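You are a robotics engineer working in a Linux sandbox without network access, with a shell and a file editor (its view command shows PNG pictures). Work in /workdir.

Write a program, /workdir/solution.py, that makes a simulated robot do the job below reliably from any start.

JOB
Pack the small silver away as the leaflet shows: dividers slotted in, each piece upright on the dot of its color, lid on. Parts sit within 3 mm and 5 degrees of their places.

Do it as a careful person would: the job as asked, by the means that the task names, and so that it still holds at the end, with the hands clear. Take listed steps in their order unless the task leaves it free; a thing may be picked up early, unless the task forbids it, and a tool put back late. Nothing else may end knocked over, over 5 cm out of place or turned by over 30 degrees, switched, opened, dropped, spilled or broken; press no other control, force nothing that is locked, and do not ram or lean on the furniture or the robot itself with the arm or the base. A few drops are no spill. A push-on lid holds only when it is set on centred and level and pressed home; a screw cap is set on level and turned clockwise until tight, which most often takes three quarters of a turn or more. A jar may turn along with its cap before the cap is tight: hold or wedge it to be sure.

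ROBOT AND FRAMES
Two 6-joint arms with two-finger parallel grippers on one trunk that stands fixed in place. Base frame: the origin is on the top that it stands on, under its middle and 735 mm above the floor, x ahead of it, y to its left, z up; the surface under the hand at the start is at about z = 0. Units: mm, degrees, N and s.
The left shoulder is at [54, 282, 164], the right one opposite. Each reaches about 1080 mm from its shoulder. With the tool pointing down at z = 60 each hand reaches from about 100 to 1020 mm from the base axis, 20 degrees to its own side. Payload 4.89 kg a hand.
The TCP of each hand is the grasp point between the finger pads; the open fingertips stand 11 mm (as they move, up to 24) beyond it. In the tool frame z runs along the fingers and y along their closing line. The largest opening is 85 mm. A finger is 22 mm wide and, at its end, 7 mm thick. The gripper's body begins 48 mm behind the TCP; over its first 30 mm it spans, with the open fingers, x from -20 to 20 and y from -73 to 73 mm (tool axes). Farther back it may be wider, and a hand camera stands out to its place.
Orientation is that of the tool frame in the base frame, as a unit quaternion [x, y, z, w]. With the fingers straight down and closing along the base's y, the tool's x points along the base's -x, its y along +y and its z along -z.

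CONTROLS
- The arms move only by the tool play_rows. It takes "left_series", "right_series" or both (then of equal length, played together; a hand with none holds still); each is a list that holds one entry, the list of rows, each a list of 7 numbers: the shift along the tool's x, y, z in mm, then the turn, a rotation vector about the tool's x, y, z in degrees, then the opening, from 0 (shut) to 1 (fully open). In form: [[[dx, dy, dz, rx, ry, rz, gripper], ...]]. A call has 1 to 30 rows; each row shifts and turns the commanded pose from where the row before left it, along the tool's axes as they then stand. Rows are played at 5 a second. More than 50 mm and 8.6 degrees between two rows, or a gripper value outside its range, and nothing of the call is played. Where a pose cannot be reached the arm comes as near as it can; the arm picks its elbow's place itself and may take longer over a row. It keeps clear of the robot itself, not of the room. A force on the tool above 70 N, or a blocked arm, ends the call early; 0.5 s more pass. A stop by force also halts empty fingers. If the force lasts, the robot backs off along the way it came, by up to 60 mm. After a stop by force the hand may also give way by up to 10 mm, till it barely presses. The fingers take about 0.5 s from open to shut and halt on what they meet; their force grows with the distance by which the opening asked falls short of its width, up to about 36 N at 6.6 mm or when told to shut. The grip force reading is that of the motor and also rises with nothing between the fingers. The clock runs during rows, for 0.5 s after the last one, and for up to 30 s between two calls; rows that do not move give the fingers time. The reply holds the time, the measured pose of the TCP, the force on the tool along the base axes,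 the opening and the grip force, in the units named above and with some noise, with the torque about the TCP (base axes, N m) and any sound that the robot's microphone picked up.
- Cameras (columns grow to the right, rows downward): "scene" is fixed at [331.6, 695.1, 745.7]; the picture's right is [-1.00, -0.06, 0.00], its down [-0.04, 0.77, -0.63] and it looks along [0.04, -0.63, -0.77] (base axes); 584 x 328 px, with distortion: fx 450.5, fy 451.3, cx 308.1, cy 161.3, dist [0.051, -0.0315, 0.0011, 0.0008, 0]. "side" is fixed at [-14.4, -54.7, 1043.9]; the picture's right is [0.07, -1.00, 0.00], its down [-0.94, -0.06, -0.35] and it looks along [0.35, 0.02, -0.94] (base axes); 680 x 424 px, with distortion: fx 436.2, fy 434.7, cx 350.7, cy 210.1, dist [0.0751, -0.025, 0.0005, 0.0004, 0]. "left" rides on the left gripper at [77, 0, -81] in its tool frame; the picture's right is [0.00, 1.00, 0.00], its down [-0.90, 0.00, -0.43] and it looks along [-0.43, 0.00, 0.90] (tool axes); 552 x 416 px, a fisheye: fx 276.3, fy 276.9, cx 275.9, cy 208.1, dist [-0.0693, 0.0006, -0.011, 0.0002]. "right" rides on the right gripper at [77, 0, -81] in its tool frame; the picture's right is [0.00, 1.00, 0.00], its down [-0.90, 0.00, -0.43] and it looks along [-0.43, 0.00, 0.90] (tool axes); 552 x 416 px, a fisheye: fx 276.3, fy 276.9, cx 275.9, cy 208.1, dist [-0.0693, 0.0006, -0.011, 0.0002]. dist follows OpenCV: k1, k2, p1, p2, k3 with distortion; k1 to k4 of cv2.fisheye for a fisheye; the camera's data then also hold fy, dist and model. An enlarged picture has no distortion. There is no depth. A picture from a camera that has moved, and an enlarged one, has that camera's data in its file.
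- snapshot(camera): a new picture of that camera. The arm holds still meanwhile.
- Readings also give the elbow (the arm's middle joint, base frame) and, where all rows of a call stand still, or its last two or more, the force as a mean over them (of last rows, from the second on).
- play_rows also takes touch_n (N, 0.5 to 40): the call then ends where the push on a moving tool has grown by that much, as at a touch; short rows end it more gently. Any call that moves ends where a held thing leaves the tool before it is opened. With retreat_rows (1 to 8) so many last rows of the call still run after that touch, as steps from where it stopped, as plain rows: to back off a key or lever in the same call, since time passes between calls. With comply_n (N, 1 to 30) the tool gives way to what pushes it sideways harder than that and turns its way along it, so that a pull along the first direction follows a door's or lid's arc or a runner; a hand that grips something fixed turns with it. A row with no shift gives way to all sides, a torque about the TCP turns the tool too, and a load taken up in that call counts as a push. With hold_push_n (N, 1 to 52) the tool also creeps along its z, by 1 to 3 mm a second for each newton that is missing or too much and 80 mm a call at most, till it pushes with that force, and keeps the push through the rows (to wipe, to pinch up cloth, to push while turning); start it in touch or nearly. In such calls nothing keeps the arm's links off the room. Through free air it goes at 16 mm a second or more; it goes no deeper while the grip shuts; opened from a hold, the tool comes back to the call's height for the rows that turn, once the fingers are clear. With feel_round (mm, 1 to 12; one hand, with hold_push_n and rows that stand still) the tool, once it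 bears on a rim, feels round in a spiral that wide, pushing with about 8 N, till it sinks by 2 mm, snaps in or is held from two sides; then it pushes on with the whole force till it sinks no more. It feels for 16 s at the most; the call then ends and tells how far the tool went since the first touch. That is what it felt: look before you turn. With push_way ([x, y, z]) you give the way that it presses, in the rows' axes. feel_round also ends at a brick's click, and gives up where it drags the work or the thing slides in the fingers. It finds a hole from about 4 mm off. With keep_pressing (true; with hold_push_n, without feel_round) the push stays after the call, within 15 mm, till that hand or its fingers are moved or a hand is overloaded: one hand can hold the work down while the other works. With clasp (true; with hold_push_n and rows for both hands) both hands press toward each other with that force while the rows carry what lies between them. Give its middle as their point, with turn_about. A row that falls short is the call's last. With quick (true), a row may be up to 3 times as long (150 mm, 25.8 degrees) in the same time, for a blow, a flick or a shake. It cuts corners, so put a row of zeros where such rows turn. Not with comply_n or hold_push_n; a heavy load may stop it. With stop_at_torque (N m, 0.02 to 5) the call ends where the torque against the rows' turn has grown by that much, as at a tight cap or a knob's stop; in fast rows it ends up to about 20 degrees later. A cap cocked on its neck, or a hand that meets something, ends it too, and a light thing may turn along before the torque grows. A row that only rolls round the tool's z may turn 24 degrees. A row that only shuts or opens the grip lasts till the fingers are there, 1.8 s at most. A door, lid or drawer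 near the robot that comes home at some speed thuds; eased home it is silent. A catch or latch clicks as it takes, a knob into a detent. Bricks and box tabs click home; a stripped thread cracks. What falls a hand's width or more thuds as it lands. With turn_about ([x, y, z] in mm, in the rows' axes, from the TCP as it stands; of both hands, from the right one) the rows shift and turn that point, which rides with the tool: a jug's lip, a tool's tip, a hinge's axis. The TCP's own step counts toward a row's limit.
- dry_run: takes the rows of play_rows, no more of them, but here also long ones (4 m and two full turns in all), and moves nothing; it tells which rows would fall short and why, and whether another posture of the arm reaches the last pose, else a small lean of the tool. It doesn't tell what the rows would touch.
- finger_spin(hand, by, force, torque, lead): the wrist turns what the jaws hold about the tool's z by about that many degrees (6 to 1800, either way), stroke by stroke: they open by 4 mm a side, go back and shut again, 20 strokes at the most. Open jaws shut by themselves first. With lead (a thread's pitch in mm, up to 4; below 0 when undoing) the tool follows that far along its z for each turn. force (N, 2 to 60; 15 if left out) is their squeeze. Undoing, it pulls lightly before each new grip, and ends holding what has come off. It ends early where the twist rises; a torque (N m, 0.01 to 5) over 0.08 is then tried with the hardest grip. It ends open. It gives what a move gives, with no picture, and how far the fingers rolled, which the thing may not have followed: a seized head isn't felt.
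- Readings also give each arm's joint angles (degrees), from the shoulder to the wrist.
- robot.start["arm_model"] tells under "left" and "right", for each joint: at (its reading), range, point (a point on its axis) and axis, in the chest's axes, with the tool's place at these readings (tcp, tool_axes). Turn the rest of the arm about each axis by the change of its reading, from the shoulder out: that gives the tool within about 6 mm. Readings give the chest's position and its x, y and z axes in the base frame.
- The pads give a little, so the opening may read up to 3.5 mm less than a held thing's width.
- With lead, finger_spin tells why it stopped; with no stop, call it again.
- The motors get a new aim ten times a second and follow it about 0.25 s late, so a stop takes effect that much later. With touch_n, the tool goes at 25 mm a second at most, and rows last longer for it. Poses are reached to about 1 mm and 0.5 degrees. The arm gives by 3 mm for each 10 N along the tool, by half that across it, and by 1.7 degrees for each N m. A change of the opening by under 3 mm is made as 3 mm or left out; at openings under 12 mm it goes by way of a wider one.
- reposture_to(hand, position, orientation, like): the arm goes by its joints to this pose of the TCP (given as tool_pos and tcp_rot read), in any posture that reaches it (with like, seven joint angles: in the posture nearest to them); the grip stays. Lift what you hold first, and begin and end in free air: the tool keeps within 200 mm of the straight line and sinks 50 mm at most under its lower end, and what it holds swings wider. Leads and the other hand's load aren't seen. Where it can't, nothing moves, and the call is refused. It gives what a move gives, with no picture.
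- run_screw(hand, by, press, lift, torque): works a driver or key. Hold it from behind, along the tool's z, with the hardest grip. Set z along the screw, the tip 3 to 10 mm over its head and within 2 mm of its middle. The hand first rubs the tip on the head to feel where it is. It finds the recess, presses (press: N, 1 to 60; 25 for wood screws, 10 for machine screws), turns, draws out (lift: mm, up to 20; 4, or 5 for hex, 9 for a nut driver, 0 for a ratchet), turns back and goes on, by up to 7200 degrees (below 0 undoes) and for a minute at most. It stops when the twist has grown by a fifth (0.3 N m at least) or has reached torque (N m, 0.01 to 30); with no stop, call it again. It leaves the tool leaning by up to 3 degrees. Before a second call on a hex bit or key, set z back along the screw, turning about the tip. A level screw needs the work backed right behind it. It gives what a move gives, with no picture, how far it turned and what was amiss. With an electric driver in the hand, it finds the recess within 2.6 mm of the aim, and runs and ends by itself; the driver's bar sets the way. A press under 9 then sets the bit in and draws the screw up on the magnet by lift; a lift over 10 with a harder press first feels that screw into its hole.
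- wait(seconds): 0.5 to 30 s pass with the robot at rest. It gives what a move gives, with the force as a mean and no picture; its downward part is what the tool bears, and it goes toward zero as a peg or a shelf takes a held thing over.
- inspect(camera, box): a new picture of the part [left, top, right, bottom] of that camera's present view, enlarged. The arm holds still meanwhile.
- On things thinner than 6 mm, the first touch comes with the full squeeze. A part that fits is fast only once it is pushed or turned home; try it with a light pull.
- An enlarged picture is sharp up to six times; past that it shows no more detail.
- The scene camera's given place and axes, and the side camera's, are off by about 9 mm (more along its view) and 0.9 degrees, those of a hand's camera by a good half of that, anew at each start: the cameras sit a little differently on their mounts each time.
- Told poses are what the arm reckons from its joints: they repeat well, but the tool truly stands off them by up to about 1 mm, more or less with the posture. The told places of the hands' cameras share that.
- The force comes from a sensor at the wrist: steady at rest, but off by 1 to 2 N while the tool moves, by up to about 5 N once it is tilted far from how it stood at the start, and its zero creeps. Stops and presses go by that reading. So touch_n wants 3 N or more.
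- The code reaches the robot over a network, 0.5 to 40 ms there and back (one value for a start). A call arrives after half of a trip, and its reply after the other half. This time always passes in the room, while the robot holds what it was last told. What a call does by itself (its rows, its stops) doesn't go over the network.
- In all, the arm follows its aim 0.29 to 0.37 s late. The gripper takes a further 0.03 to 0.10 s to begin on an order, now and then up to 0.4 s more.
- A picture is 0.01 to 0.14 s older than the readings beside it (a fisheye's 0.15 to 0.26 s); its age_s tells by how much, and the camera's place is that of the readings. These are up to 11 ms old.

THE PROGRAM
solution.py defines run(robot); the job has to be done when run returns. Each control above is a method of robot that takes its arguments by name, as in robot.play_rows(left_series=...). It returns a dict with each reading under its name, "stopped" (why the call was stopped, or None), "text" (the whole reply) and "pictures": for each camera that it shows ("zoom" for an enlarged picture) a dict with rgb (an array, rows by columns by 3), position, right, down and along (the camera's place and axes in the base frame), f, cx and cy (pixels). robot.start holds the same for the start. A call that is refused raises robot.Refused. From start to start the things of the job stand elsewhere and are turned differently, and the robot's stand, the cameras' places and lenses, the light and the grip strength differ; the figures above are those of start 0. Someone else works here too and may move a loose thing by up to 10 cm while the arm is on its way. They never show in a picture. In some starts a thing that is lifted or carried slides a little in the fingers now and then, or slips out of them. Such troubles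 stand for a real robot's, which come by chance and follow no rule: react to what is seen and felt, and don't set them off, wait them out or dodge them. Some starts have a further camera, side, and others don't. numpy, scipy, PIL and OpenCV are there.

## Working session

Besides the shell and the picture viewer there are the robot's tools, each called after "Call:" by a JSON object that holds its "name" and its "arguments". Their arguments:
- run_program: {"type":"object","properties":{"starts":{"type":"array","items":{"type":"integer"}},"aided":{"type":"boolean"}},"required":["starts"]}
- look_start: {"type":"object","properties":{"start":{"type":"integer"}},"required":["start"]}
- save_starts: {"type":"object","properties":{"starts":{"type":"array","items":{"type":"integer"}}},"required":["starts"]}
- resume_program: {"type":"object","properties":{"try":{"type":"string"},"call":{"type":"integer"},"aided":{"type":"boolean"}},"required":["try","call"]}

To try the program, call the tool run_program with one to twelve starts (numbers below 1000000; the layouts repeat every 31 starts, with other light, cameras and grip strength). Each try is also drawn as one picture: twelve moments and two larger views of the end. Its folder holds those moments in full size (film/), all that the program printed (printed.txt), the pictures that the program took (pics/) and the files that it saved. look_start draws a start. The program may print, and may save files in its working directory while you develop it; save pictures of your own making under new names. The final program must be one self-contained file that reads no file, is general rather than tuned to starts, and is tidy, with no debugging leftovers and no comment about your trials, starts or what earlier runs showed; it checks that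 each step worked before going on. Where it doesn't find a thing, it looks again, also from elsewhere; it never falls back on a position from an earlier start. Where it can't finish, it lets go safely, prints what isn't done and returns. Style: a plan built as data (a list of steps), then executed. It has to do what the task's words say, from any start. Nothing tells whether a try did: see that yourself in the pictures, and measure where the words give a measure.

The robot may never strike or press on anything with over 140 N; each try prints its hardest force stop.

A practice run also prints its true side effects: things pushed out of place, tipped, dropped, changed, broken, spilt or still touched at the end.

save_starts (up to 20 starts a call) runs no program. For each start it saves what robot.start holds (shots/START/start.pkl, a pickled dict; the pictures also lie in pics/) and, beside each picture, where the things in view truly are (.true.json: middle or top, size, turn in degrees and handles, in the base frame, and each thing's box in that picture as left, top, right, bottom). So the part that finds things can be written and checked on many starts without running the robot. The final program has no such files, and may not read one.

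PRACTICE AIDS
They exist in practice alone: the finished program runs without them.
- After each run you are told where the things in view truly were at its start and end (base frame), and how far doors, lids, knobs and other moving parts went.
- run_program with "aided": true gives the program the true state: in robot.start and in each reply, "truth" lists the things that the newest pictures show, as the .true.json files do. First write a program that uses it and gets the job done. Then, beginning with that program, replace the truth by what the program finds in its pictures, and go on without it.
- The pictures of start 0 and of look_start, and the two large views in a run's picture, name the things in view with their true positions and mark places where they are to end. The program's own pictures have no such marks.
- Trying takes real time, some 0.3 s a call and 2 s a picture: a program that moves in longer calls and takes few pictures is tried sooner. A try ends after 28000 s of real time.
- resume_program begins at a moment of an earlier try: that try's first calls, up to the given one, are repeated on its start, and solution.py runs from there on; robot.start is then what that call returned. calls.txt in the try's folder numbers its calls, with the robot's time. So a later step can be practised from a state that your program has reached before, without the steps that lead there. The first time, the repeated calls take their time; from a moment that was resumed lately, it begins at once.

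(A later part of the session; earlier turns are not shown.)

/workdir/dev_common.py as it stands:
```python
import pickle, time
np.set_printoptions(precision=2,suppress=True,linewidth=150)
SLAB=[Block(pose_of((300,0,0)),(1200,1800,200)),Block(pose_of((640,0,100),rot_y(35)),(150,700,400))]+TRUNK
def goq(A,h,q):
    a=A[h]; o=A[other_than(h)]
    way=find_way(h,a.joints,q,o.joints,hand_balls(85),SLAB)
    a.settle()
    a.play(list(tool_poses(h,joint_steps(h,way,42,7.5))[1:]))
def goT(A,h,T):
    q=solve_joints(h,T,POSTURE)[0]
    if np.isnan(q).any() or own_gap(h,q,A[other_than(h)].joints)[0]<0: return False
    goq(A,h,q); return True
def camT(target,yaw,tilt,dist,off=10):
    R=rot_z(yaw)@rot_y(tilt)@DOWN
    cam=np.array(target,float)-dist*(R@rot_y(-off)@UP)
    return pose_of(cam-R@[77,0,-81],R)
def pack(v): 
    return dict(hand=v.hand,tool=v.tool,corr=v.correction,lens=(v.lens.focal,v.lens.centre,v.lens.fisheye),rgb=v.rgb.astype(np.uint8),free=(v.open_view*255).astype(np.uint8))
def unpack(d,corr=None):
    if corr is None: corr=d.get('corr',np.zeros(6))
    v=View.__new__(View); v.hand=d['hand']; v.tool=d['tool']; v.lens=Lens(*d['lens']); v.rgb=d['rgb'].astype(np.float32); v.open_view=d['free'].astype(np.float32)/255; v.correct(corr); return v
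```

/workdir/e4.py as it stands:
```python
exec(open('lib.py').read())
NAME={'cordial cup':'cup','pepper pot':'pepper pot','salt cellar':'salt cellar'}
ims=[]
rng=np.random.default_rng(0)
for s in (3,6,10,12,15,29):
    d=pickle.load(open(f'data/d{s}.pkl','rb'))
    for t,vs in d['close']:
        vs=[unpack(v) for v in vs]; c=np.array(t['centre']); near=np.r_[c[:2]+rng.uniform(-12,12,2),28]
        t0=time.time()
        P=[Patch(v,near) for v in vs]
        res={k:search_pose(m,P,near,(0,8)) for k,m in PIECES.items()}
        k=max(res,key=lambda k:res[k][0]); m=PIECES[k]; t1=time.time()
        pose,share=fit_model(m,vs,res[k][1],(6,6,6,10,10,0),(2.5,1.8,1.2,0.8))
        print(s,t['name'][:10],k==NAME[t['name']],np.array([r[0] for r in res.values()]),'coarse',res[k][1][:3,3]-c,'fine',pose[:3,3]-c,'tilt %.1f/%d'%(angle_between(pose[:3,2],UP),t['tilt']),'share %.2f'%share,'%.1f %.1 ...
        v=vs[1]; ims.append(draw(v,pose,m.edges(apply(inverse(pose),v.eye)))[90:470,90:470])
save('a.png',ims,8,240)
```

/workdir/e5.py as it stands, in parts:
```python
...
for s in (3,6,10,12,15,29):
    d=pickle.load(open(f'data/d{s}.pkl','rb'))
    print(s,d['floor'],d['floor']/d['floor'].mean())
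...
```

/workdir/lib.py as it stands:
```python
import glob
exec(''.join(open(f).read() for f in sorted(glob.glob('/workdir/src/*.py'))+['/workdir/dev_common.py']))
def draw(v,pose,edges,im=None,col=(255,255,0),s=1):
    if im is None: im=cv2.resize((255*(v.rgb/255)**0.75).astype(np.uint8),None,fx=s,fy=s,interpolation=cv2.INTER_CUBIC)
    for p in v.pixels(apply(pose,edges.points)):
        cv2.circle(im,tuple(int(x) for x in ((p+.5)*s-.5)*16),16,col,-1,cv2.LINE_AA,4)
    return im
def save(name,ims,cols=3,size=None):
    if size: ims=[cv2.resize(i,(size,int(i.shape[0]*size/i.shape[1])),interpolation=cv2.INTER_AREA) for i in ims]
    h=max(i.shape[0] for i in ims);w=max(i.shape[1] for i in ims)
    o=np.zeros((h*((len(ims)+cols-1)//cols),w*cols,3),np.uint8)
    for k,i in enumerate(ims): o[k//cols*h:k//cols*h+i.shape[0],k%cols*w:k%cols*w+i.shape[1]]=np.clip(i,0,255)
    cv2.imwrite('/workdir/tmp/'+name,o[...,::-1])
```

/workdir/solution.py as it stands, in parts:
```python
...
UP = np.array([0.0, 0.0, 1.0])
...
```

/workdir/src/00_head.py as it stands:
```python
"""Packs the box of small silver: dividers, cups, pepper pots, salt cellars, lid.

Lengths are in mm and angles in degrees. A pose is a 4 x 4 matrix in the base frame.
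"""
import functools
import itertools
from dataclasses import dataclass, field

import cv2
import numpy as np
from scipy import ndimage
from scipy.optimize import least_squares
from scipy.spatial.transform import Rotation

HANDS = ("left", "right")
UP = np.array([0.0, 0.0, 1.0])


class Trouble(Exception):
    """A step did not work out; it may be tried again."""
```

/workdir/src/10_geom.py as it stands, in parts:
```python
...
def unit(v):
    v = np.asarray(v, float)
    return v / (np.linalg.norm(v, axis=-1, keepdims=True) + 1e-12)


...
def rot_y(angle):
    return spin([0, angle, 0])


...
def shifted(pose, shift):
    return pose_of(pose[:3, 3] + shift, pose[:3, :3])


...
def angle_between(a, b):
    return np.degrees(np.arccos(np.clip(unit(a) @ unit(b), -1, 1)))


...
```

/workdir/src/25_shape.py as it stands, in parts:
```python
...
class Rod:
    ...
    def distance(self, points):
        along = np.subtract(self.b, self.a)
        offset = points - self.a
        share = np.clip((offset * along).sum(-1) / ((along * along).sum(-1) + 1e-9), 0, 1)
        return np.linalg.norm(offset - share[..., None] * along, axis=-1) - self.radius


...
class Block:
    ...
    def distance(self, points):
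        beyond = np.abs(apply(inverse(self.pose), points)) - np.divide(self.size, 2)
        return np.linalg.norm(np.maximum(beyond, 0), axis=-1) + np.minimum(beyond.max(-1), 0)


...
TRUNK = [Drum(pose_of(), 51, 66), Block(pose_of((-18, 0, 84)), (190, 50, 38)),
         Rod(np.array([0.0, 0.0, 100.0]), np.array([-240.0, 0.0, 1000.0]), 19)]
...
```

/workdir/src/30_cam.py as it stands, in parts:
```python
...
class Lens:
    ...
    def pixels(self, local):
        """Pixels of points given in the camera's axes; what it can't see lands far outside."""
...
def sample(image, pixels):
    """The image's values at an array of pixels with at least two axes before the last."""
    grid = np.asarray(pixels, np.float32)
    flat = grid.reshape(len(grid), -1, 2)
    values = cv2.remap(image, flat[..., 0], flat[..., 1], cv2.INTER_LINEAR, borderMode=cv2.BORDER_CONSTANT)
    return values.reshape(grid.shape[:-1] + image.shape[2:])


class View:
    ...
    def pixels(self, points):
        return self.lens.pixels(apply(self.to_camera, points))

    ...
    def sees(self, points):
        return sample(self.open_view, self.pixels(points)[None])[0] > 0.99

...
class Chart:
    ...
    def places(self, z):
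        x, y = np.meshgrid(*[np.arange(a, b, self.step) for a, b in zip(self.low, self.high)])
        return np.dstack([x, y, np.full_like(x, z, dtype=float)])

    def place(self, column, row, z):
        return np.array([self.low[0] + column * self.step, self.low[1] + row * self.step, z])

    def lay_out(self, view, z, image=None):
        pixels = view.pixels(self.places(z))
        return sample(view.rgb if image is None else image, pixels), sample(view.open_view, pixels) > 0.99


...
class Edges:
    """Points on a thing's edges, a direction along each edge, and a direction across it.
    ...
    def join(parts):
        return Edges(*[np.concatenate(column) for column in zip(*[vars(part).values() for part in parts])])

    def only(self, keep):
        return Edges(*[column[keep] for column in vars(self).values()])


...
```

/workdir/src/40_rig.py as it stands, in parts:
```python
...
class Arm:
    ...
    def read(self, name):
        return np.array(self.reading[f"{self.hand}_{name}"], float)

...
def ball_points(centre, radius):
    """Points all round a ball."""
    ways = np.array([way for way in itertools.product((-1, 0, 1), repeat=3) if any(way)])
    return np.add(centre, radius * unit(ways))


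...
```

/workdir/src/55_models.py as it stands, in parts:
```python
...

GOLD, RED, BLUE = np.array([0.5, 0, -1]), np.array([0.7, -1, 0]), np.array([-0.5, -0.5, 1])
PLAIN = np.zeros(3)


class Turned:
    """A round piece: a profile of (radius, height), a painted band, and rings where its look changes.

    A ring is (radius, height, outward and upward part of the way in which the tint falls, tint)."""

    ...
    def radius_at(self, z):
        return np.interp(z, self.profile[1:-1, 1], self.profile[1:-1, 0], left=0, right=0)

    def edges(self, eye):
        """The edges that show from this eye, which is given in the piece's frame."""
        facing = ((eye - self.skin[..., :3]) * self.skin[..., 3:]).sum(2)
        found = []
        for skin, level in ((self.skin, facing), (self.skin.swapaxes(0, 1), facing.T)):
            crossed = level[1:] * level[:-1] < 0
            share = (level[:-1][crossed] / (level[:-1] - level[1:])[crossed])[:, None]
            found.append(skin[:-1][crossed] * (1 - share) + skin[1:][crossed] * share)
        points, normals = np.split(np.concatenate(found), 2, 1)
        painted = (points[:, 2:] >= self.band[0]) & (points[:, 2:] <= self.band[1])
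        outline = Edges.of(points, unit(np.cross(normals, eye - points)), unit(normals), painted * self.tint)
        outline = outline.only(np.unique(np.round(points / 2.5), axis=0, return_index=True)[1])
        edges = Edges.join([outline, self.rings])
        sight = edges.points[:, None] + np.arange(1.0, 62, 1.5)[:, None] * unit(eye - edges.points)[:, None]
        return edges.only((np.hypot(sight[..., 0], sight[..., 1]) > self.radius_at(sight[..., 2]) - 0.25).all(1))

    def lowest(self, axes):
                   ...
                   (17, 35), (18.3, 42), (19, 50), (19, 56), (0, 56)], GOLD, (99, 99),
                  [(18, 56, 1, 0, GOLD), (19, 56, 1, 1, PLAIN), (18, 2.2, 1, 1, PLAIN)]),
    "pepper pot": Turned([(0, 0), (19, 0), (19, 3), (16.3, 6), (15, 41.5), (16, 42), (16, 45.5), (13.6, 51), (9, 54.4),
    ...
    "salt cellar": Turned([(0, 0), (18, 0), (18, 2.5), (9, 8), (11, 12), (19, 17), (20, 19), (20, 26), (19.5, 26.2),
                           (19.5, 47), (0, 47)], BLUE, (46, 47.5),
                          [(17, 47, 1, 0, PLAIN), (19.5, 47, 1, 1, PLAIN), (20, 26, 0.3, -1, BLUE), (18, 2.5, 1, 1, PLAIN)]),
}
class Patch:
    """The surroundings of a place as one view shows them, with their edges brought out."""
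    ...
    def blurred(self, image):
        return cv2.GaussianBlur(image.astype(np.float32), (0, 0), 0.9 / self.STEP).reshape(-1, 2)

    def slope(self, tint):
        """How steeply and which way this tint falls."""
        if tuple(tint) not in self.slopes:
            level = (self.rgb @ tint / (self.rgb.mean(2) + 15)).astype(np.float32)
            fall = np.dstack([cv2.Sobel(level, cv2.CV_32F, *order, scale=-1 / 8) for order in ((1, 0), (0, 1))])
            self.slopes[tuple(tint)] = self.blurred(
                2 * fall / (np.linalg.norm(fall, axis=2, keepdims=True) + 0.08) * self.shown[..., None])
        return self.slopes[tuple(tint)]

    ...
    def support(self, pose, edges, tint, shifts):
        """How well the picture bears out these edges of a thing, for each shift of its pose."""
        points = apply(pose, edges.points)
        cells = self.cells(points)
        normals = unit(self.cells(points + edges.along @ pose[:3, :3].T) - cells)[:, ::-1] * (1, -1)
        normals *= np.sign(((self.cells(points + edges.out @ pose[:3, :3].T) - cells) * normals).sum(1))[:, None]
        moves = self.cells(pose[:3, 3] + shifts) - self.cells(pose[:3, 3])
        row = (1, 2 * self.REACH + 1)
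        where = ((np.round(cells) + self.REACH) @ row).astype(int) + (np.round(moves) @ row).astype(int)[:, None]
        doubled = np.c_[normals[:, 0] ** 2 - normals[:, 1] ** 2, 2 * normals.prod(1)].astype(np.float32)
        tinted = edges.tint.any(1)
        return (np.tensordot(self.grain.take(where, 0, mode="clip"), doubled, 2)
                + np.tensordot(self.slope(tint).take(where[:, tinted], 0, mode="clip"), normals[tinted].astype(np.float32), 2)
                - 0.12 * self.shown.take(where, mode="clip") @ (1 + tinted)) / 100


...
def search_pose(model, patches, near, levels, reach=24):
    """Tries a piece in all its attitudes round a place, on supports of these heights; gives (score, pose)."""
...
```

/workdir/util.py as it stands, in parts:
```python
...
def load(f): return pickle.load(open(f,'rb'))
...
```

View /workdir/tmp/a.png

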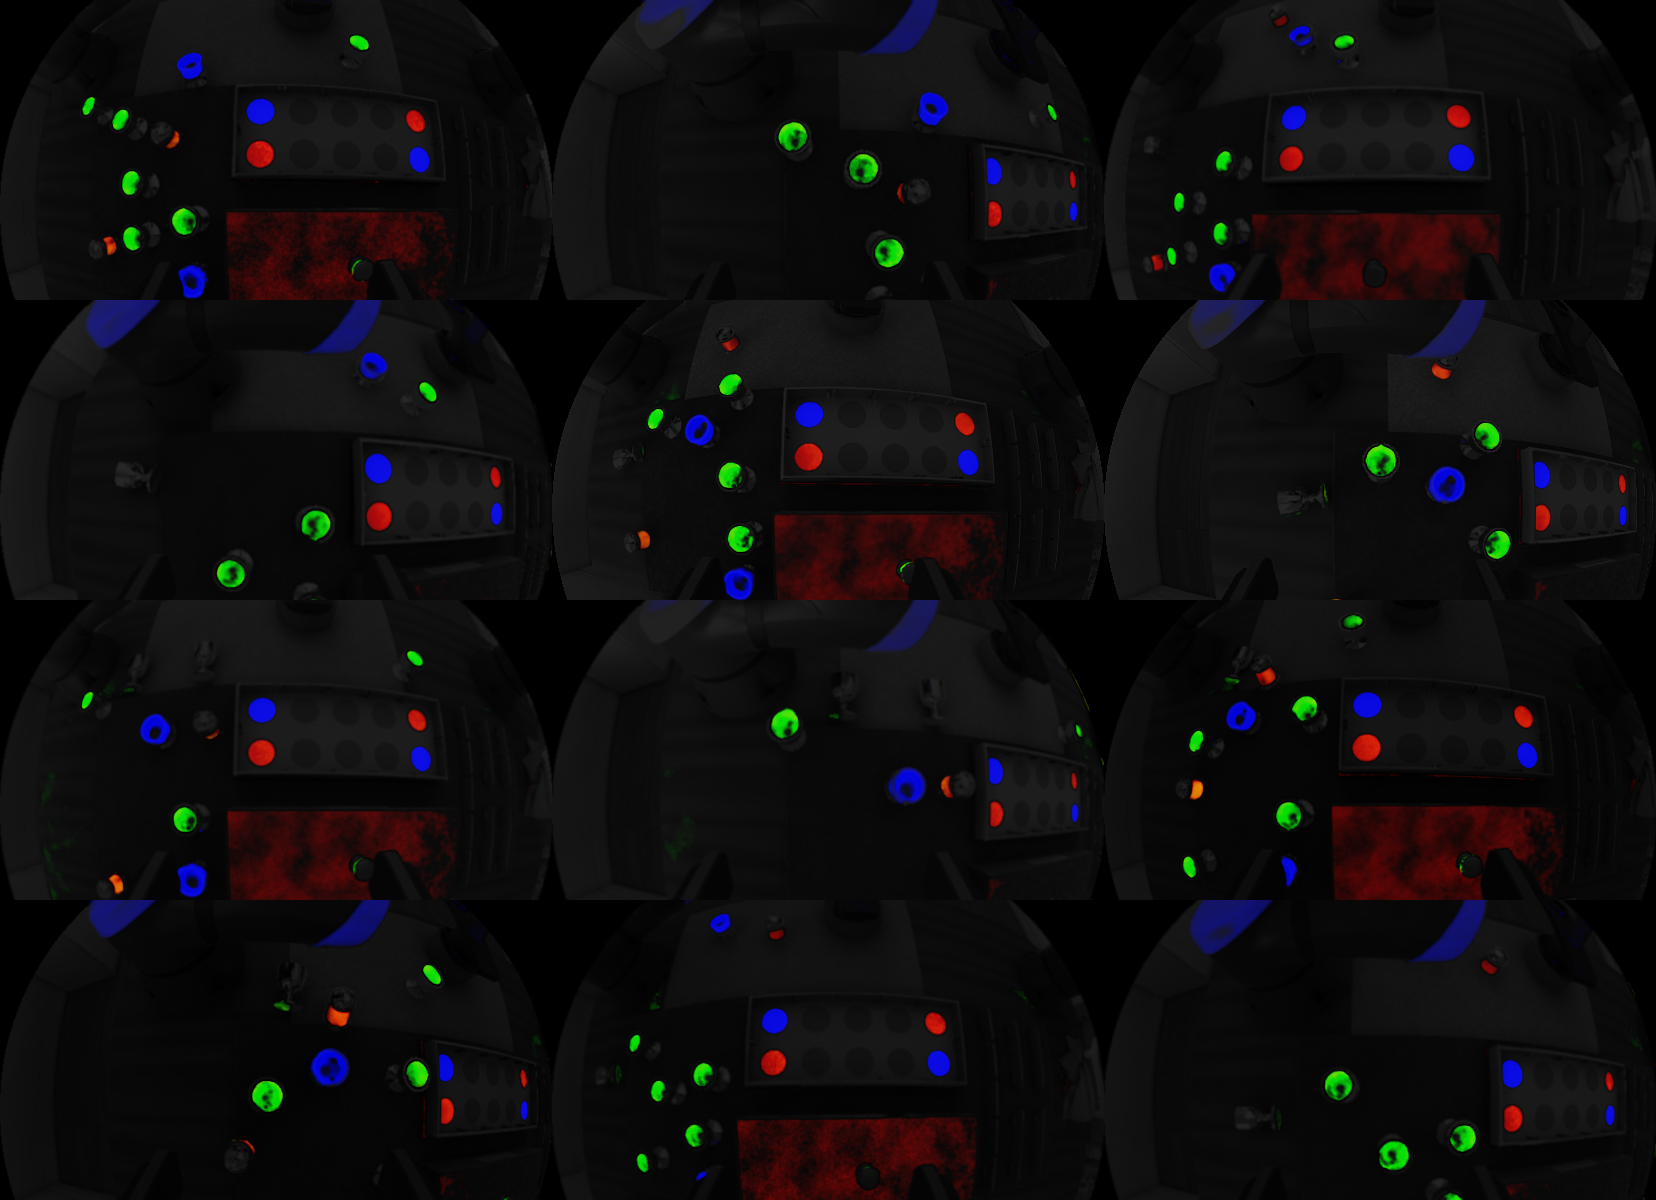

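```bash
cd /workdir && python - <<'E'
import re
s=open('src/55_models.py').read()
s=s.replace("np.array([0.5, 0, -1]), np.array([0.7, -1, 0])","np.array([0.2, 0.4, -1]), np.array([0.7, -1, 0])")
s=s.replace('''PLAIN = np.zeros(3)
''','''PLAIN = np.zeros(3)


def paint(rgb, tint):
    """From 0 to 1, how surely these colours have the tint."""
    return np.clip((rgb @ tint / (rgb.mean(-1) + 15) - 0.08) / 0.2, 0, 1).astype(np.float32)
''')
s=s.replace('''            level = (self.rgb @ tint / (self.rgb.mean(2) + 15)).astype(np.float32)
            fall = np.dstack([cv2.Sobel(level, cv2.CV_32F, *order, scale=-1 / 8) for order in ((1, 0), (0, 1))])
            self.slopes[tuple(tint)] = self.blurred(
                2 * fall / (np.linalg.norm(fall, axis=2, keepdims=True) + 0.08) * self.shown[..., None])
''','''            level = paint(self.rgb, tint)
            fall = np.dstack([cv2.Sobel(level, cv2.CV_32F, *order, scale=-1 / 2) for order in ((1, 0), (0, 1))])
            self.slopes[tuple(tint)] = self.blurred(fall * self.shown[..., None])
''')
s=s.replace("@ (1 + tinted)) / 100","@ (1 + 3 * tinted)) / 100")
s=s.replace('''        outline = outline.only(np.unique(np.round(points / 2.5), axis=0, return_index=True)[1])
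        edges = Edges.join([outline, self.rings])
        sight = edges.points[:, None] + np.arange(1.0, 62, 1.5)[:, None] * unit(eye - edges.points)[:, None]
        return edges.only((np.hypot(sight[..., 0], sight[..., 1]) > self.radius_at(sight[..., 2]) - 0.25).all(1))
''','''        edges = Edges.join([self.rings, outline])
        rays = unit(eye - edges.points)
        sight = edges.points[:, None] + np.arange(1.0, 62, 1.5)[:, None] * rays[:, None]
        clear = (np.hypot(sight[..., 0], sight[..., 1]) > self.radius_at(sight[..., 2]) - 0.25).all(1)
        crowded = np.tril(cdist(rays[clear], rays[clear]) * np.linalg.norm(eye) < 1.9, -1)
        keep = np.zeros(len(crowded), bool)
        for k, earlier in enumerate(crowded):
            keep[k] = not (earlier & keep).any()
        return edges.only(clear).only(keep)
''')
s=s.replace("[(18, 56, 1, 0, GOLD), (19, 56, 1, 1, PLAIN), (18, 2.2, 1, 1, PLAIN)]","[(18, 56, 1, 0, GOLD), (19, 56, 1, 1, PLAIN), (18, 2.2, 1, 1, PLAIN)]")
s=s.replace("[(17, 47, 1, 0, PLAIN), (19.5, 47, 1, 1, PLAIN), (20, 26, 0.3, -1, BLUE), (18, 2.5, 1, 1, PLAIN)]","[(17, 47, 1, 0, PLAIN), (20, 26, 0.3, -1, BLUE), (18, 2.5, 1, 1, PLAIN)]").replace("BLUE, (46, 47.5)","BLUE, (26.1, 47.5)")
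s=s.replace('''        edges = Edges.join([self.rings, outline])''','''        edges = Edges.join([self.rings, outline, self.rim])''') if False else s
open('src/55_models.py','w').write(s)
E
sed -i 's/^from scipy.spatial.transform/from scipy.spatial.distance import cdist\nfrom scipy.spatial.transform/' src/00_head.py
cat >> lib.py <<'E'
NAME={'cordial cup':'cup','pepper pot':'pepper pot','salt cellar':'salt cellar','storage box lid':'lid','long divider':'long divider','short divider':'short divider'}
def wb(v,d):
    v=unpack(v); v.rgb*=np.float32(np.array([200,190,165])/d['floor']*d['floor'].mean()/185); return v
E
sed -i 's/vs=\[unpack(v) for v in vs\]/vs=[wb(v,d) for v in vs]/' e4.py; python e4.py
```

```text
3 salt cella True [0.11 0.23 0.64] coarse [1.29 0.47 0.74] fine [-0.38  0.4   0.16] tilt 13.7/14 share 0.78 0.7 0.1
3 cordial cu True [0.57 0.3  0.42] coarse [0.98 0.4  0.  ] fine [-0.36 -0.12  0.53] tilt 0.1/0 share 0.82 0.5 0.0
3 salt cella True [0.19 0.28 0.73] coarse [-0.48 -0.09 -0.5 ] fine [-0.1  -0.47 -0.51] tilt 1.9/0 share 0.80 0.5 0.1
3 pepper pot True [0.09 0.33 0.12] coarse [ 0.56 -0.49  0.  ] fine [-0.12  0.4  -2.75] tilt 0.3/0 share 0.59 0.6 0.1
6 pepper pot True [0.06 0.42 0.  ] coarse [1.05 0.44 0.33] fine [ 0.38 -0.05  0.45] tilt 15.5/17 share 0.60 0.8 0.1
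6 cordial cu True [ 0.33  0.05 -0.07] coarse [-0.42  0.07 -0.  ] fine [-0.08 -0.62 -0.13] tilt 88.9/89 share 0.53 0.7 0.1
6 cordial cu True [0.55 0.41 0.4 ] coarse [-1.42 -7.19  4.04] fine [-0.05 -1.63 -1.52] tilt 4.9/0 share 0.67 0.7 0.1
6 salt cella True [0.23 0.25 0.82] coarse [ 1.51  0.22 -0.5 ] fine [ 0.71 -0.45 -0.09] tilt 0.7/0 share 0.80 0.7 0.1
6 pepper pot True [0.08 0.37 0.07] coarse [ 0.72 -1.    0.33] fine [ 0.39 -0.   -2.34] tilt 16.9/17 share 0.59 0.5 0.1
10 cordial cu True [ 0.36 -0.01 -0.05] coarse [1.19 0.14 1.  ] fine [ 0.17 -0.29 -0.02] tilt 89.1/90 share 0.57 0.5 0.1
10 cordial cu True [ 0.18 -0.05 -0.1 ] coarse [-1.32  0.98  1.  ] fine [ 0.21 -0.11  0.62] tilt 90.0/90 share 0.51 0.5 0.1
10 cordial cu True [ 0.36  0.06 -0.03] coarse [ 0.09 -0.47  1.  ] fine [-0.07  0.12  0.12] tilt 90.1/90 share 0.57 0.5 0.1
10 salt cella True [0.25 0.3  0.79] coarse [ 0.77  1.21 -0.5 ] fine [ 0.67  0.19 -1.79] tilt 0.9/0 share 0.91 0.5 0.1
10 pepper pot True [0.02 0.32 0.07] coarse [-0.07 -0.46  0.  ] fine [ 0.54 -0.16 -2.55] tilt 0.5/0 share 0.58 0.5 0.1
12 cordial cu True [ 0.34  0.02 -0.04] coarse [-1.55 -0.39 -0.  ] fine [-0.57 -0.07  0.34] tilt 90.2/89 share 0.61 0.5 0.1
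12 cordial cu True [ 0.32 -0.04 -0.1 ] coarse [0.52 1.33 1.  ] fine [-0.17  0.25  0.71] tilt 88.8/89 share 0.63 0.5 0.1
12 cordial cu True [ 0.27 -0.04 -0.09] coarse [-0.76 -0.68 -0.  ] fine [-0.26 -0.53  0.38] tilt 88.9/89 share 0.57 0.6 0.1
12 cordial cu True [0.56 0.22 0.34] coarse [ 0.61 -0.55  0.  ] fine [ 0.47 -0.31 -0.29] tilt 0.5/0 share 0.89 0.4 0.0
12 salt cella True [0.21 0.34 0.82] coarse [-0.34 -0.65 -0.5 ] fine [ 0.44  1.2  -0.79] tilt 4.0/0 share 0.96 0.5 0.1
12 pepper pot True [0.25 0.37 0.16] coarse [0.42 0.59 0.  ] fine [ 0.29 -0.47 -2.52] tilt 0.9/0 share 0.58 0.5 0.1
15 pepper pot True [-0.    0.47  0.03] coarse [-0.28 -0.28  0.33] fine [ 0.15 -0.19  0.  ] tilt 17.5/17 share 0.74 0.5 0.1
15 cordial cu True [ 0.25 -0.05 -0.13] coarse [0.26 0.11 1.  ] fine [-0.09  0.03  0.22] tilt 88.6/89 share 0.53 0.5 0.1
15 cordial cu True [0.67 0.28 0.3 ] coarse [-0.6  -0.63  0.  ] fine [-0.36 -0.1  -0.06] tilt 0.2/0 share 0.85 0.6 0.1
15 salt cella True [0.24 0.24 0.78] coarse [-0.55 -1.04 -0.5 ] fine [-0.21 -0.35 -0.28] tilt 0.5/0 share 0.69 0.6 0.1
15 pepper pot True [0.08 0.39 0.07] coarse [ 0.02 -0.02 -8.  ] fine [  0.24   1.19 -12.78] tilt 0.3/0 share 0.48 0.5 0.1
29 pepper pot True [ 0.06  0.4  -0.04] coarse [-1.11 -0.26  2.  ] fine [-3.04 -1.28 -1.  ] tilt 103.2/94 share 0.43 0.7 0.1
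29 cordial cu True [ 0.26  0.06 -0.05] coarse [1.04 1.41 1.  ] fine [0.28 0.6  0.57] tilt 88.6/89 share 0.53 0.7 0.1
29 cordial cu True [0.65 0.33 0.42] coarse [ 6.07 -4.39 -3.96] fine [ 1.28 -0.32 -1.49] tilt 3.2/0 share 0.82 0.7 0.1
29 salt cella True [0.25 0.33 0.79] coarse [ 0.81 -0.89 -0.5 ] fine [-0.48  0.37 -0.34] tilt 1.0/0 share 0.92 0.7 0.1
29 pepper pot True [ 0.08  0.39 -0.03] coarse [-0.46 -0.75  2.  ] fine [-0.84  0.03  0.71] tilt 94.8/94 share 0.56 0.6 0.1
```

```bash
cd /workdir && cat > src/57_find.py <<'E'
# ---------------------------------------------------------------- finding things on the table

def blend(views, z, feature):
    """A feature of the pictures laid out on the table at this height; steep views count most."""
    total, weights = 0, 0.02
    for view in views:
        values, shown = TABLE.lay_out(view, z, feature(view))
        weight = shown * unit(view.eye - TABLE.places(z))[..., 2] ** 6
        total, weights = total + weight * values, weights + weight
    return (total / weights).astype(np.float32)


def busyness(view):
    """High where edges of several directions meet."""
    logs = np.log(cv2.GaussianBlur(view.rgb, (0, 0), 1.0) + 15)
    dx, dy = (cv2.Sobel(logs, cv2.CV_32F, *order, scale=1 / 8) for order in ((1, 0), (0, 1)))
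    xx, xy, yy = (dx * dx).sum(2), (dx * dy).sum(2), (dy * dy).sum(2)
    weight = cv2.erode(view.open_view, np.ones((5, 5))) / (xx + yy + 0.006)
    xx, xy, yy = (cv2.GaussianBlur(v * weight, (0, 0), 7) for v in (xx, xy, yy))
    return xx + yy - np.hypot(xx - yy, 2 * xy)


def peaks(score, least, spacing):
    """Rows and columns of the local maxima, the highest first."""
    tops = np.argwhere((score > least) & (score == ndimage.maximum_filter(score, int(2 * spacing / TABLE.step))))
    return tops[np.argsort(-score[tuple(tops.T)])]


def best_views(views, place, count):
    """The steepest views that show a place."""
    showing = [view for view in views if view.sees(ball_points(place, 25)).mean() > 0.75]
    return sorted(showing, key=lambda view: unit(place - view.eye)[2])[:count]


def spot_pieces(views, levels_at, ruled_out):
    """What looks like a piece, as (score, kind, pose), the likeliest first."""
    hunches = []
    for kind, z in (("cup", 58), ("pepper pot", 26), ("salt cellar", 42)):
        painted = blend(views, z, lambda view: paint(view.rgb, PIECES[kind].tint))
        hunches += [(kind, top) for top in peaks(cv2.GaussianBlur(painted, (0, 0), 8 / TABLE.step), 0.05, 22)]
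    hunches += [("cup", top) for top in peaks(blend(views, 24, busyness), 0.06, 22)]
    found = []
    for kind, (row, column) in hunches:
        near = TABLE.place(column, row, 30)
        if ruled_out(near) or any(score > 0.4 and np.linalg.norm((pose[:3, 3] - near)[:2]) < 24 for score, _, pose in found):
            continue
        levels = levels_at(near)
        near[2] = np.mean(levels) + 25
        patches = [Patch(view, near) for view in best_views(views, near, 3)]
        if patches:
            score, pose = search_pose(PIECES[kind], patches, near, levels)
            found.append((score, kind, pose))
    distinct = []
    for score, kind, pose in sorted(found, key=lambda entry: -entry[0]):
        if all(np.linalg.norm(pose[:3, 3] - other[:3, 3]) > 30 for _, _, other in distinct):
            distinct.append((score, kind, pose))
    return distinct


E
cat > e6.py <<'E'
exec(open('lib.py').read())
ims=[]
for s in (3,6,10,12,15,29):
    d=pickle.load(open(f'data/d{s}.pkl','rb')); box=d['box']
    vs=[wb(v,d) for v,_ in d['survey']]
    out=[Block(box,(140,310,400)),Block(shifted(box,(168,0,0)),(140,310,400)),Block(shifted(box,(360,0,0)),(200,420,400))]+TRUNK
    t0=time.time()
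    f=spot_pieces(vs,lambda p:(0,8),lambda p:min(o.distance(p) for o in out)<12)
    print(s,len(f),'%.1fs'%(time.time()-t0))
    T=[t for t in d['truth'] if NAME.get(t['name']) in PIECES]; used=set()
    for sc,k,p in f[:14]:
        t=min(T,key=lambda t:np.linalg.norm(t['centre']-p[:3,3])); e=p[:3,3]-t['centre']
        ok=np.linalg.norm(e)<25
        print('   %.2f'%sc,k,p[:3,3].round(),'tilt %d'%angle_between(p[:3,2],UP),(NAME[t['name']]==k,e.round(),t['tilt']) if ok else 'FALSE')
        if ok: used.add(id(t))
    print('   missed',[(t['name'],t['centre']) for t in T if id(t) not in used])
    ims.append(np.repeat(blend(vs,24,busyness)[...,None],3,2)*1000)
save('a.png',ims,6,320)
E
python e6.py
```

```text
3 86 18.6s
   0.58 salt cellar [ 136. -170.   28.] tilt 17 (True, array([ 1., -1.,  1.]), 14)
   0.44 cup [ 372. -234.   36.] tilt 0 (True, array([-2.,  0.,  0.]), 0)
   0.44 cup [ 176. -334.   36.] tilt 0 (True, array([-2.,  2.,  0.]), 0)
   0.42 cup [ 304. -236.   36.] tilt 0 (True, array([ 2., -1.,  0.]), 0)
   0.41 salt cellar [ 428. -160.   32.] tilt 0 (True, array([-1., -2., -0.]), 0)
   0.40 cup [ 212. -260.   36.] tilt 0 (True, array([-1.,  2.,  0.]), 0)
   0.37 pepper pot [ 236. -200.   36.] tilt 0 (True, array([-1., -1.,  0.]), 0)
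   0.34 cup [ 350. -160.   36.] tilt 0 (True, array([-1., -2.,  0.]), 0)
   0.32 cup [102.  68.  28.] tilt 0 (True, array([ 1., -3.,  0.]), 0)
   0.32 pepper pot [ 394. -312.   36.] tilt 0 (True, array([ 0., -2.,  0.]), 0)
   0.11 cup [ 654. -454.   27.] tilt 89 FALSE
   0.11 cup [334. 548.  27.] tilt 89 FALSE
   0.10 cup [256. 540.  19.] tilt 89 FALSE
   0.09 cup [ 468. -630.   19.] tilt 89 FALSE
   missed []
6 64 17.5s
   0.63 salt cellar [ 432. -276.   32.] tilt 0 (True, array([ 0., -2., -0.]), 0)
   0.61 salt cellar [  66. -168.   24.] tilt 0 (True, array([ 0.,  0., -0.]), 0)
   0.45 cup [ 408. -376.   28.] tilt 0 (True, array([ 1., -4., -8.]), 0)
   0.44 cup [ 324. -350.   28.] tilt 0 (True, array([ 0., -4., -8.]), 0)
   0.40 cup [ 270. -258.   28.] tilt 0 (True, array([-1., -2., -8.]), 0)
   0.36 cup [ 368. -262.   28.] tilt 0 (True, array([ 1., -4., -8.]), 0)
   0.34 cup [ 210. -486.   19.] tilt 89 (True, array([-1., -3., -0.]), 89)
   0.31 pepper pot [ 434. -470.   32.] tilt 17 (True, array([-1.,  0.,  0.]), 17)
   0.28 cup [104. -96.  28.] tilt 0 (True, array([1., 1., 0.]), 0)
   0.09 cup [142.  70.  19.] tilt 89 FALSE
   0.09 cup [480. 544.  27.] tilt 89 FALSE
   0.08 cup [252. 406.  27.] tilt 89 FALSE
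   0.07 cup [ 510. -638.   19.] tilt 89 FALSE
   0.06 cup [206. 182.  27.] tilt 89 FALSE
   missed [('pepper pot', [-5.0, -226.0, 28.0])]
10 83 16.5s
   0.86 salt cellar [ 226. -220.   32.] tilt 0 (True, array([ 0., -1., -0.]), 0)
   0.52 cup [ 170. -172.   36.] tilt 0 (True, array([0., 0., 0.]), 0)
   0.50 salt cellar [ 430. -158.   32.] tilt 0 (True, array([ 1.,  0., -0.]), 0)
   0.47 cup [ 204. -294.   36.] tilt 0 (True, array([ 1., -1.,  0.]), 0)
   0.44 cup [ 294. -162.   36.] tilt 0 (True, array([ 1., -1.,  0.]), 0)
   0.35 cup [ 370. -148.   36.] tilt 0 (True, array([1., 0., 0.]), 0)
   0.26 pepper pot [ 384. -346.   36.] tilt 0 (True, array([ 0., -2.,  0.]), 0)
   0.23 pepper pot [  56. -208.   28.] tilt 0 (True, array([-1., -1.,  0.]), 0)
   0.20 cup [ 244. -390.   19.] tilt 89 (True, array([ 2., -2.,  1.]), 90)
   0.18 cup [ 506. -300.   19.] tilt 89 (True, array([ 0., -1.,  1.]), 90)
   0.09 cup [334. 556.  19.] tilt 89 FALSE
   0.09 cup [ 472. -626.   19.] tilt 89 FALSE
   0.07 cup [226. 562.  19.] tilt 89 FALSE
   0.07 cup [144.  62.  19.] tilt 89 FALSE
   missed []
12 70 13.8s
   0.70 salt cellar [ 232. -212.   32.] tilt 0 (True, array([ 0.,  0., -0.]), 0)
   0.43 salt cellar [ 430. -158.   32.] tilt 0 (True, array([ 1.,  0., -0.]), 0)
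   0.42 pepper pot [ 228. -140.   36.] tilt 0 (True, array([-1.,  1.,  0.]), 0)
   0.41 cup [ 168. -346.   36.] tilt 0 (True, array([0., 1., 0.]), 0)
   0.34 pepper pot [ 458. -306.   36.] tilt 0 (True, array([ 0., -1.,  0.]), 0)
   0.30 cup [ 352. -160.   36.] tilt 0 (True, array([ 1., -2.,  0.]), 0)
   0.27 cup [112. 158.  28.] tilt 0 (True, array([ 0., -1.,  0.]), 0)
   0.23 cup [ 116. -282.   19.] tilt 89 (True, array([0., 0., 1.]), 89)
   0.23 cup [ 526. -254.   19.] tilt 89 (True, array([-1., -2., -0.]), 89)
   0.20 cup [ 114. -160.   19.] tilt 89 (True, array([-2., -1., -0.]), 89)
   0.11 cup [526. 288.  19.] tilt 89 FALSE
   0.11 cup [334. 548.  27.] tilt 89 FALSE
   0.10 cup [560. 292.  19.] tilt 89 FALSE
   0.10 cup [254. 538.  19.] tilt 89 FALSE
   missed []
15 78 17.6s
   0.81 salt cellar [ 216. -244.   32.] tilt 0 (True, array([-1.,  0., -0.]), 0)
   0.54 salt cellar [ 424. -178.   32.] tilt 0 (True, array([-1.,  0., -0.]), 0)
   0.42 cup [ 426. -328.   36.] tilt 0 (True, array([-2., -1.,  0.]), 0)
   0.42 cup [ 222. -142.   36.] tilt 0 (True, array([0., 1., 0.]), 0)
   0.37 cup [ 248. -310.   36.] tilt 0 (True, array([0., 2., 0.]), 0)
   0.33 cup [ 350. -160.   36.] tilt 0 (True, array([-1., -2.,  0.]), 0)
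   0.31 pepper pot [ 312. -344.   36.] tilt 0 (True, array([-2.,  0.,  0.]), 0)
   0.30 pepper pot [ 138. -226.   32.] tilt 17 (True, array([-1., -1.,  0.]), 17)
   0.30 cup [ 82. -90.  28.] tilt 0 (True, array([1., 2., 0.]), 0)
   0.22 cup [ 108. -284.   19.] tilt 89 (True, array([-1.,  1.,  1.]), 89)
   0.11 cup [256. 538.  19.] tilt 89 FALSE
   0.11 cup [344. 542.  19.] tilt 89 FALSE
   0.10 cup [524. 330.  19.] tilt 89 FALSE
   0.10 cup [146.  70.  19.] tilt 89 FALSE
   missed []
29 73 24.0s
   0.54 salt cellar [ 430. -208.   32.] tilt 0 (True, array([ 1.,  0., -0.]), 0)
   0.41 cup [ 282. -206.   28.] tilt 0 (True, array([-1., -1., -8.]), 0)
   0.41 cup [ 300. -284.   28.] tilt 0 (True, array([-1., -3., -8.]), 0)
   0.36 cup [ 402. -320.   36.] tilt 0 (True, array([-3.,  0.,  0.]), 0)
   0.35 cup [ 362. -220.   28.] tilt 0 (True, array([ 1., -2., -8.]), 0)
   0.32 cup [ 222. -340.   36.] tilt 0 (True, array([-3.,  0.,  0.]), 0)
   0.24 salt cellar [  10. -226.   24.] tilt 0 (True, array([-1., -1., -0.]), 0)
   0.20 cup [ 260. -458.   19.] tilt 89 (True, array([ 0., -2.,  1.]), 89)
   0.17 cup [ 536. -240.   27.] tilt 89 FALSE
   0.13 pepper pot [  36. -128.   36.] tilt 0 (True, array([0., 0., 8.]), 0)
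   0.11 cup [-76. 474.  40.] tilt 17 FALSE
   0.09 cup [ 606. -296.   27.] tilt 89 FALSE
   0.09 cup [230. 542.  27.] tilt 89 FALSE
   0.08 cup [336. 494.  19.] tilt 89 FALSE
   missed [('pepper pot', [523.0, -412.0, 17.0])]
```

View /workdir/tmp/a.png

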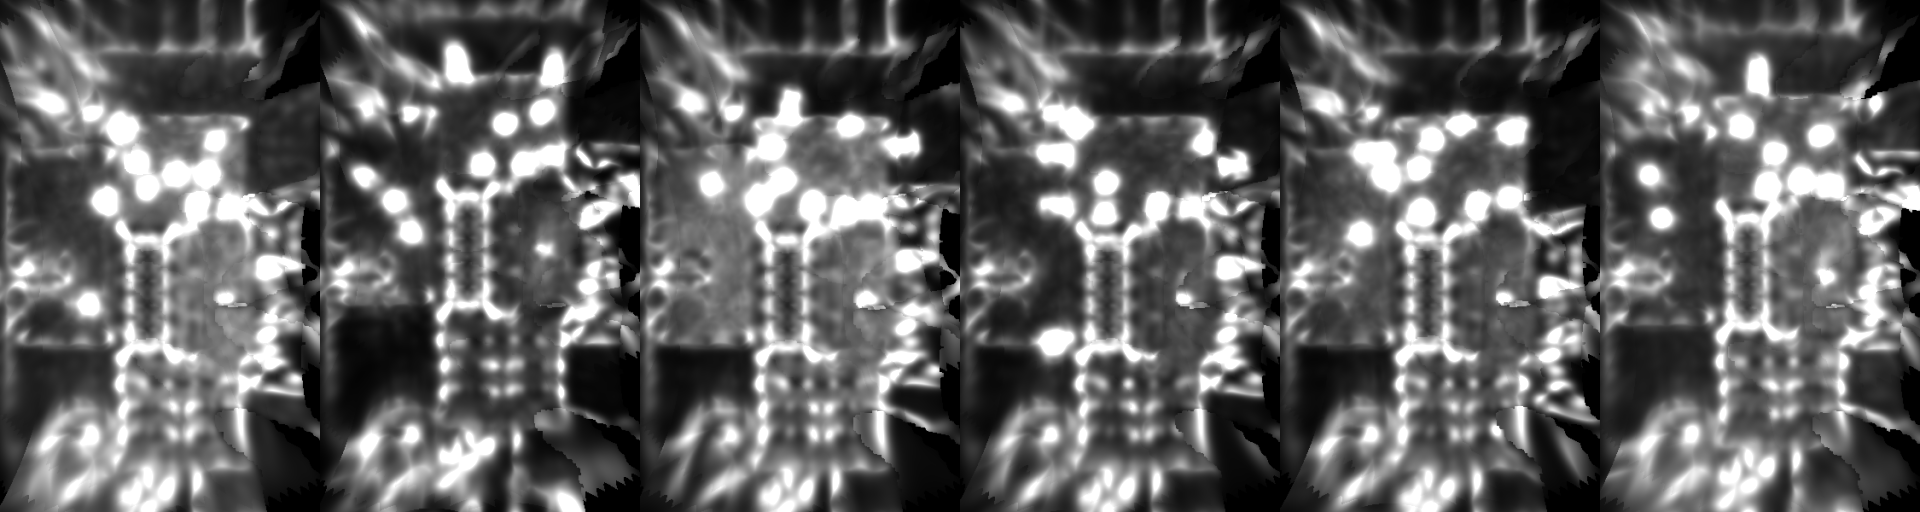

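```bash
cd /workdir && cat > e7.py <<'E'
exec(open('lib.py').read())
ims=[]
for s in (3,6,10,29):
    d=pickle.load(open(f'data/d{s}.pkl','rb')); box=d['box']
    print([t for t in d['truth'] if t['name'] not in NAME])
    vs=[wb(v,d) for v,_ in d['survey']]+[wb(v,d) for v in d['cal']]
    u,w=np.meshgrid(np.arange(-260,260,1.5),np.arange(-30,340,1.5))
    best=[]
    for x0 in np.arange(492,516,2):
      for lean in np.arange(24,44,2):
        P=np.array([x0,box[1,3],0])+u[...,None]*np.array([0,1,0])+w[...,None]*(rot_y(lean)@UP)
        P=P[30:120:2,60:-60:2]
        L=[(sample(v.rgb,v.pixels(P)).mean(2),sample(v.open_view,v.pixels(P))>.99) for v in vs[:4]]
        W=sum(m*1. for _,m in L); M=sum(i*m for i,m in L)/(W+1e-6); V=sum(np.abs(i-M)*m for i,m in L)
        best.append((V[W>1].sum()/W[W>1].sum(),x0,lean))
    print(sorted(best)[:3]); _,x0,lean=min(best)
    P=np.array([x0,box[1,3],0])+u[...,None]*np.array([0,1,0])+w[...,None]*(rot_y(lean)@UP)
    L=[(sample(v.rgb,v.pixels(P)),sample(v.open_view,v.pixels(P))>.99) for v in vs[:6]]
    ims.append(sum(i*m[...,None] for i,m in L)/(sum(m*1. for _,m in L)+1e-6)[...,None])
save('a.png',ims,4)
ims=[]
for z in (38,76):
    ims.append(np.dstack([blend(vs[:6],z,lambda v:v.rgb[...,c].copy()) for c in range(3)]))
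save('b.png',ims,2,700)
E
python e7.py
```

```text
[]
[(np.float64(8.205545540050704), np.int64(492), np.int64(30)), (np.float64(8.261943514344678), np.int64(494), np.int64(28)), (np.float64(8.485106703465684), np.int64(496), np.int64(26))]
[]
[(np.float64(8.420448715538189), np.int64(498), np.int64(28)), (np.float64(8.447647046000398), np.int64(496), np.int64(30)), (np.float64(8.466209547655408), np.int64(500), np.int64(26))]
[]
[(np.float64(5.711159505594985), np.int64(492), np.int64(28)), (np.float64(6.301624973912638), np.int64(494), np.int64(26)), (np.float64(6.867845866456517), np.int64(492), np.int64(26))]
[]
[(np.float64(9.161884375142023), np.int64(492), np.int64(32)), (np.float64(9.168025169215744), np.int64(496), np.int64(30)), (np.float64(9.176981191034288), np.int64(498), np.int64(28))]
```

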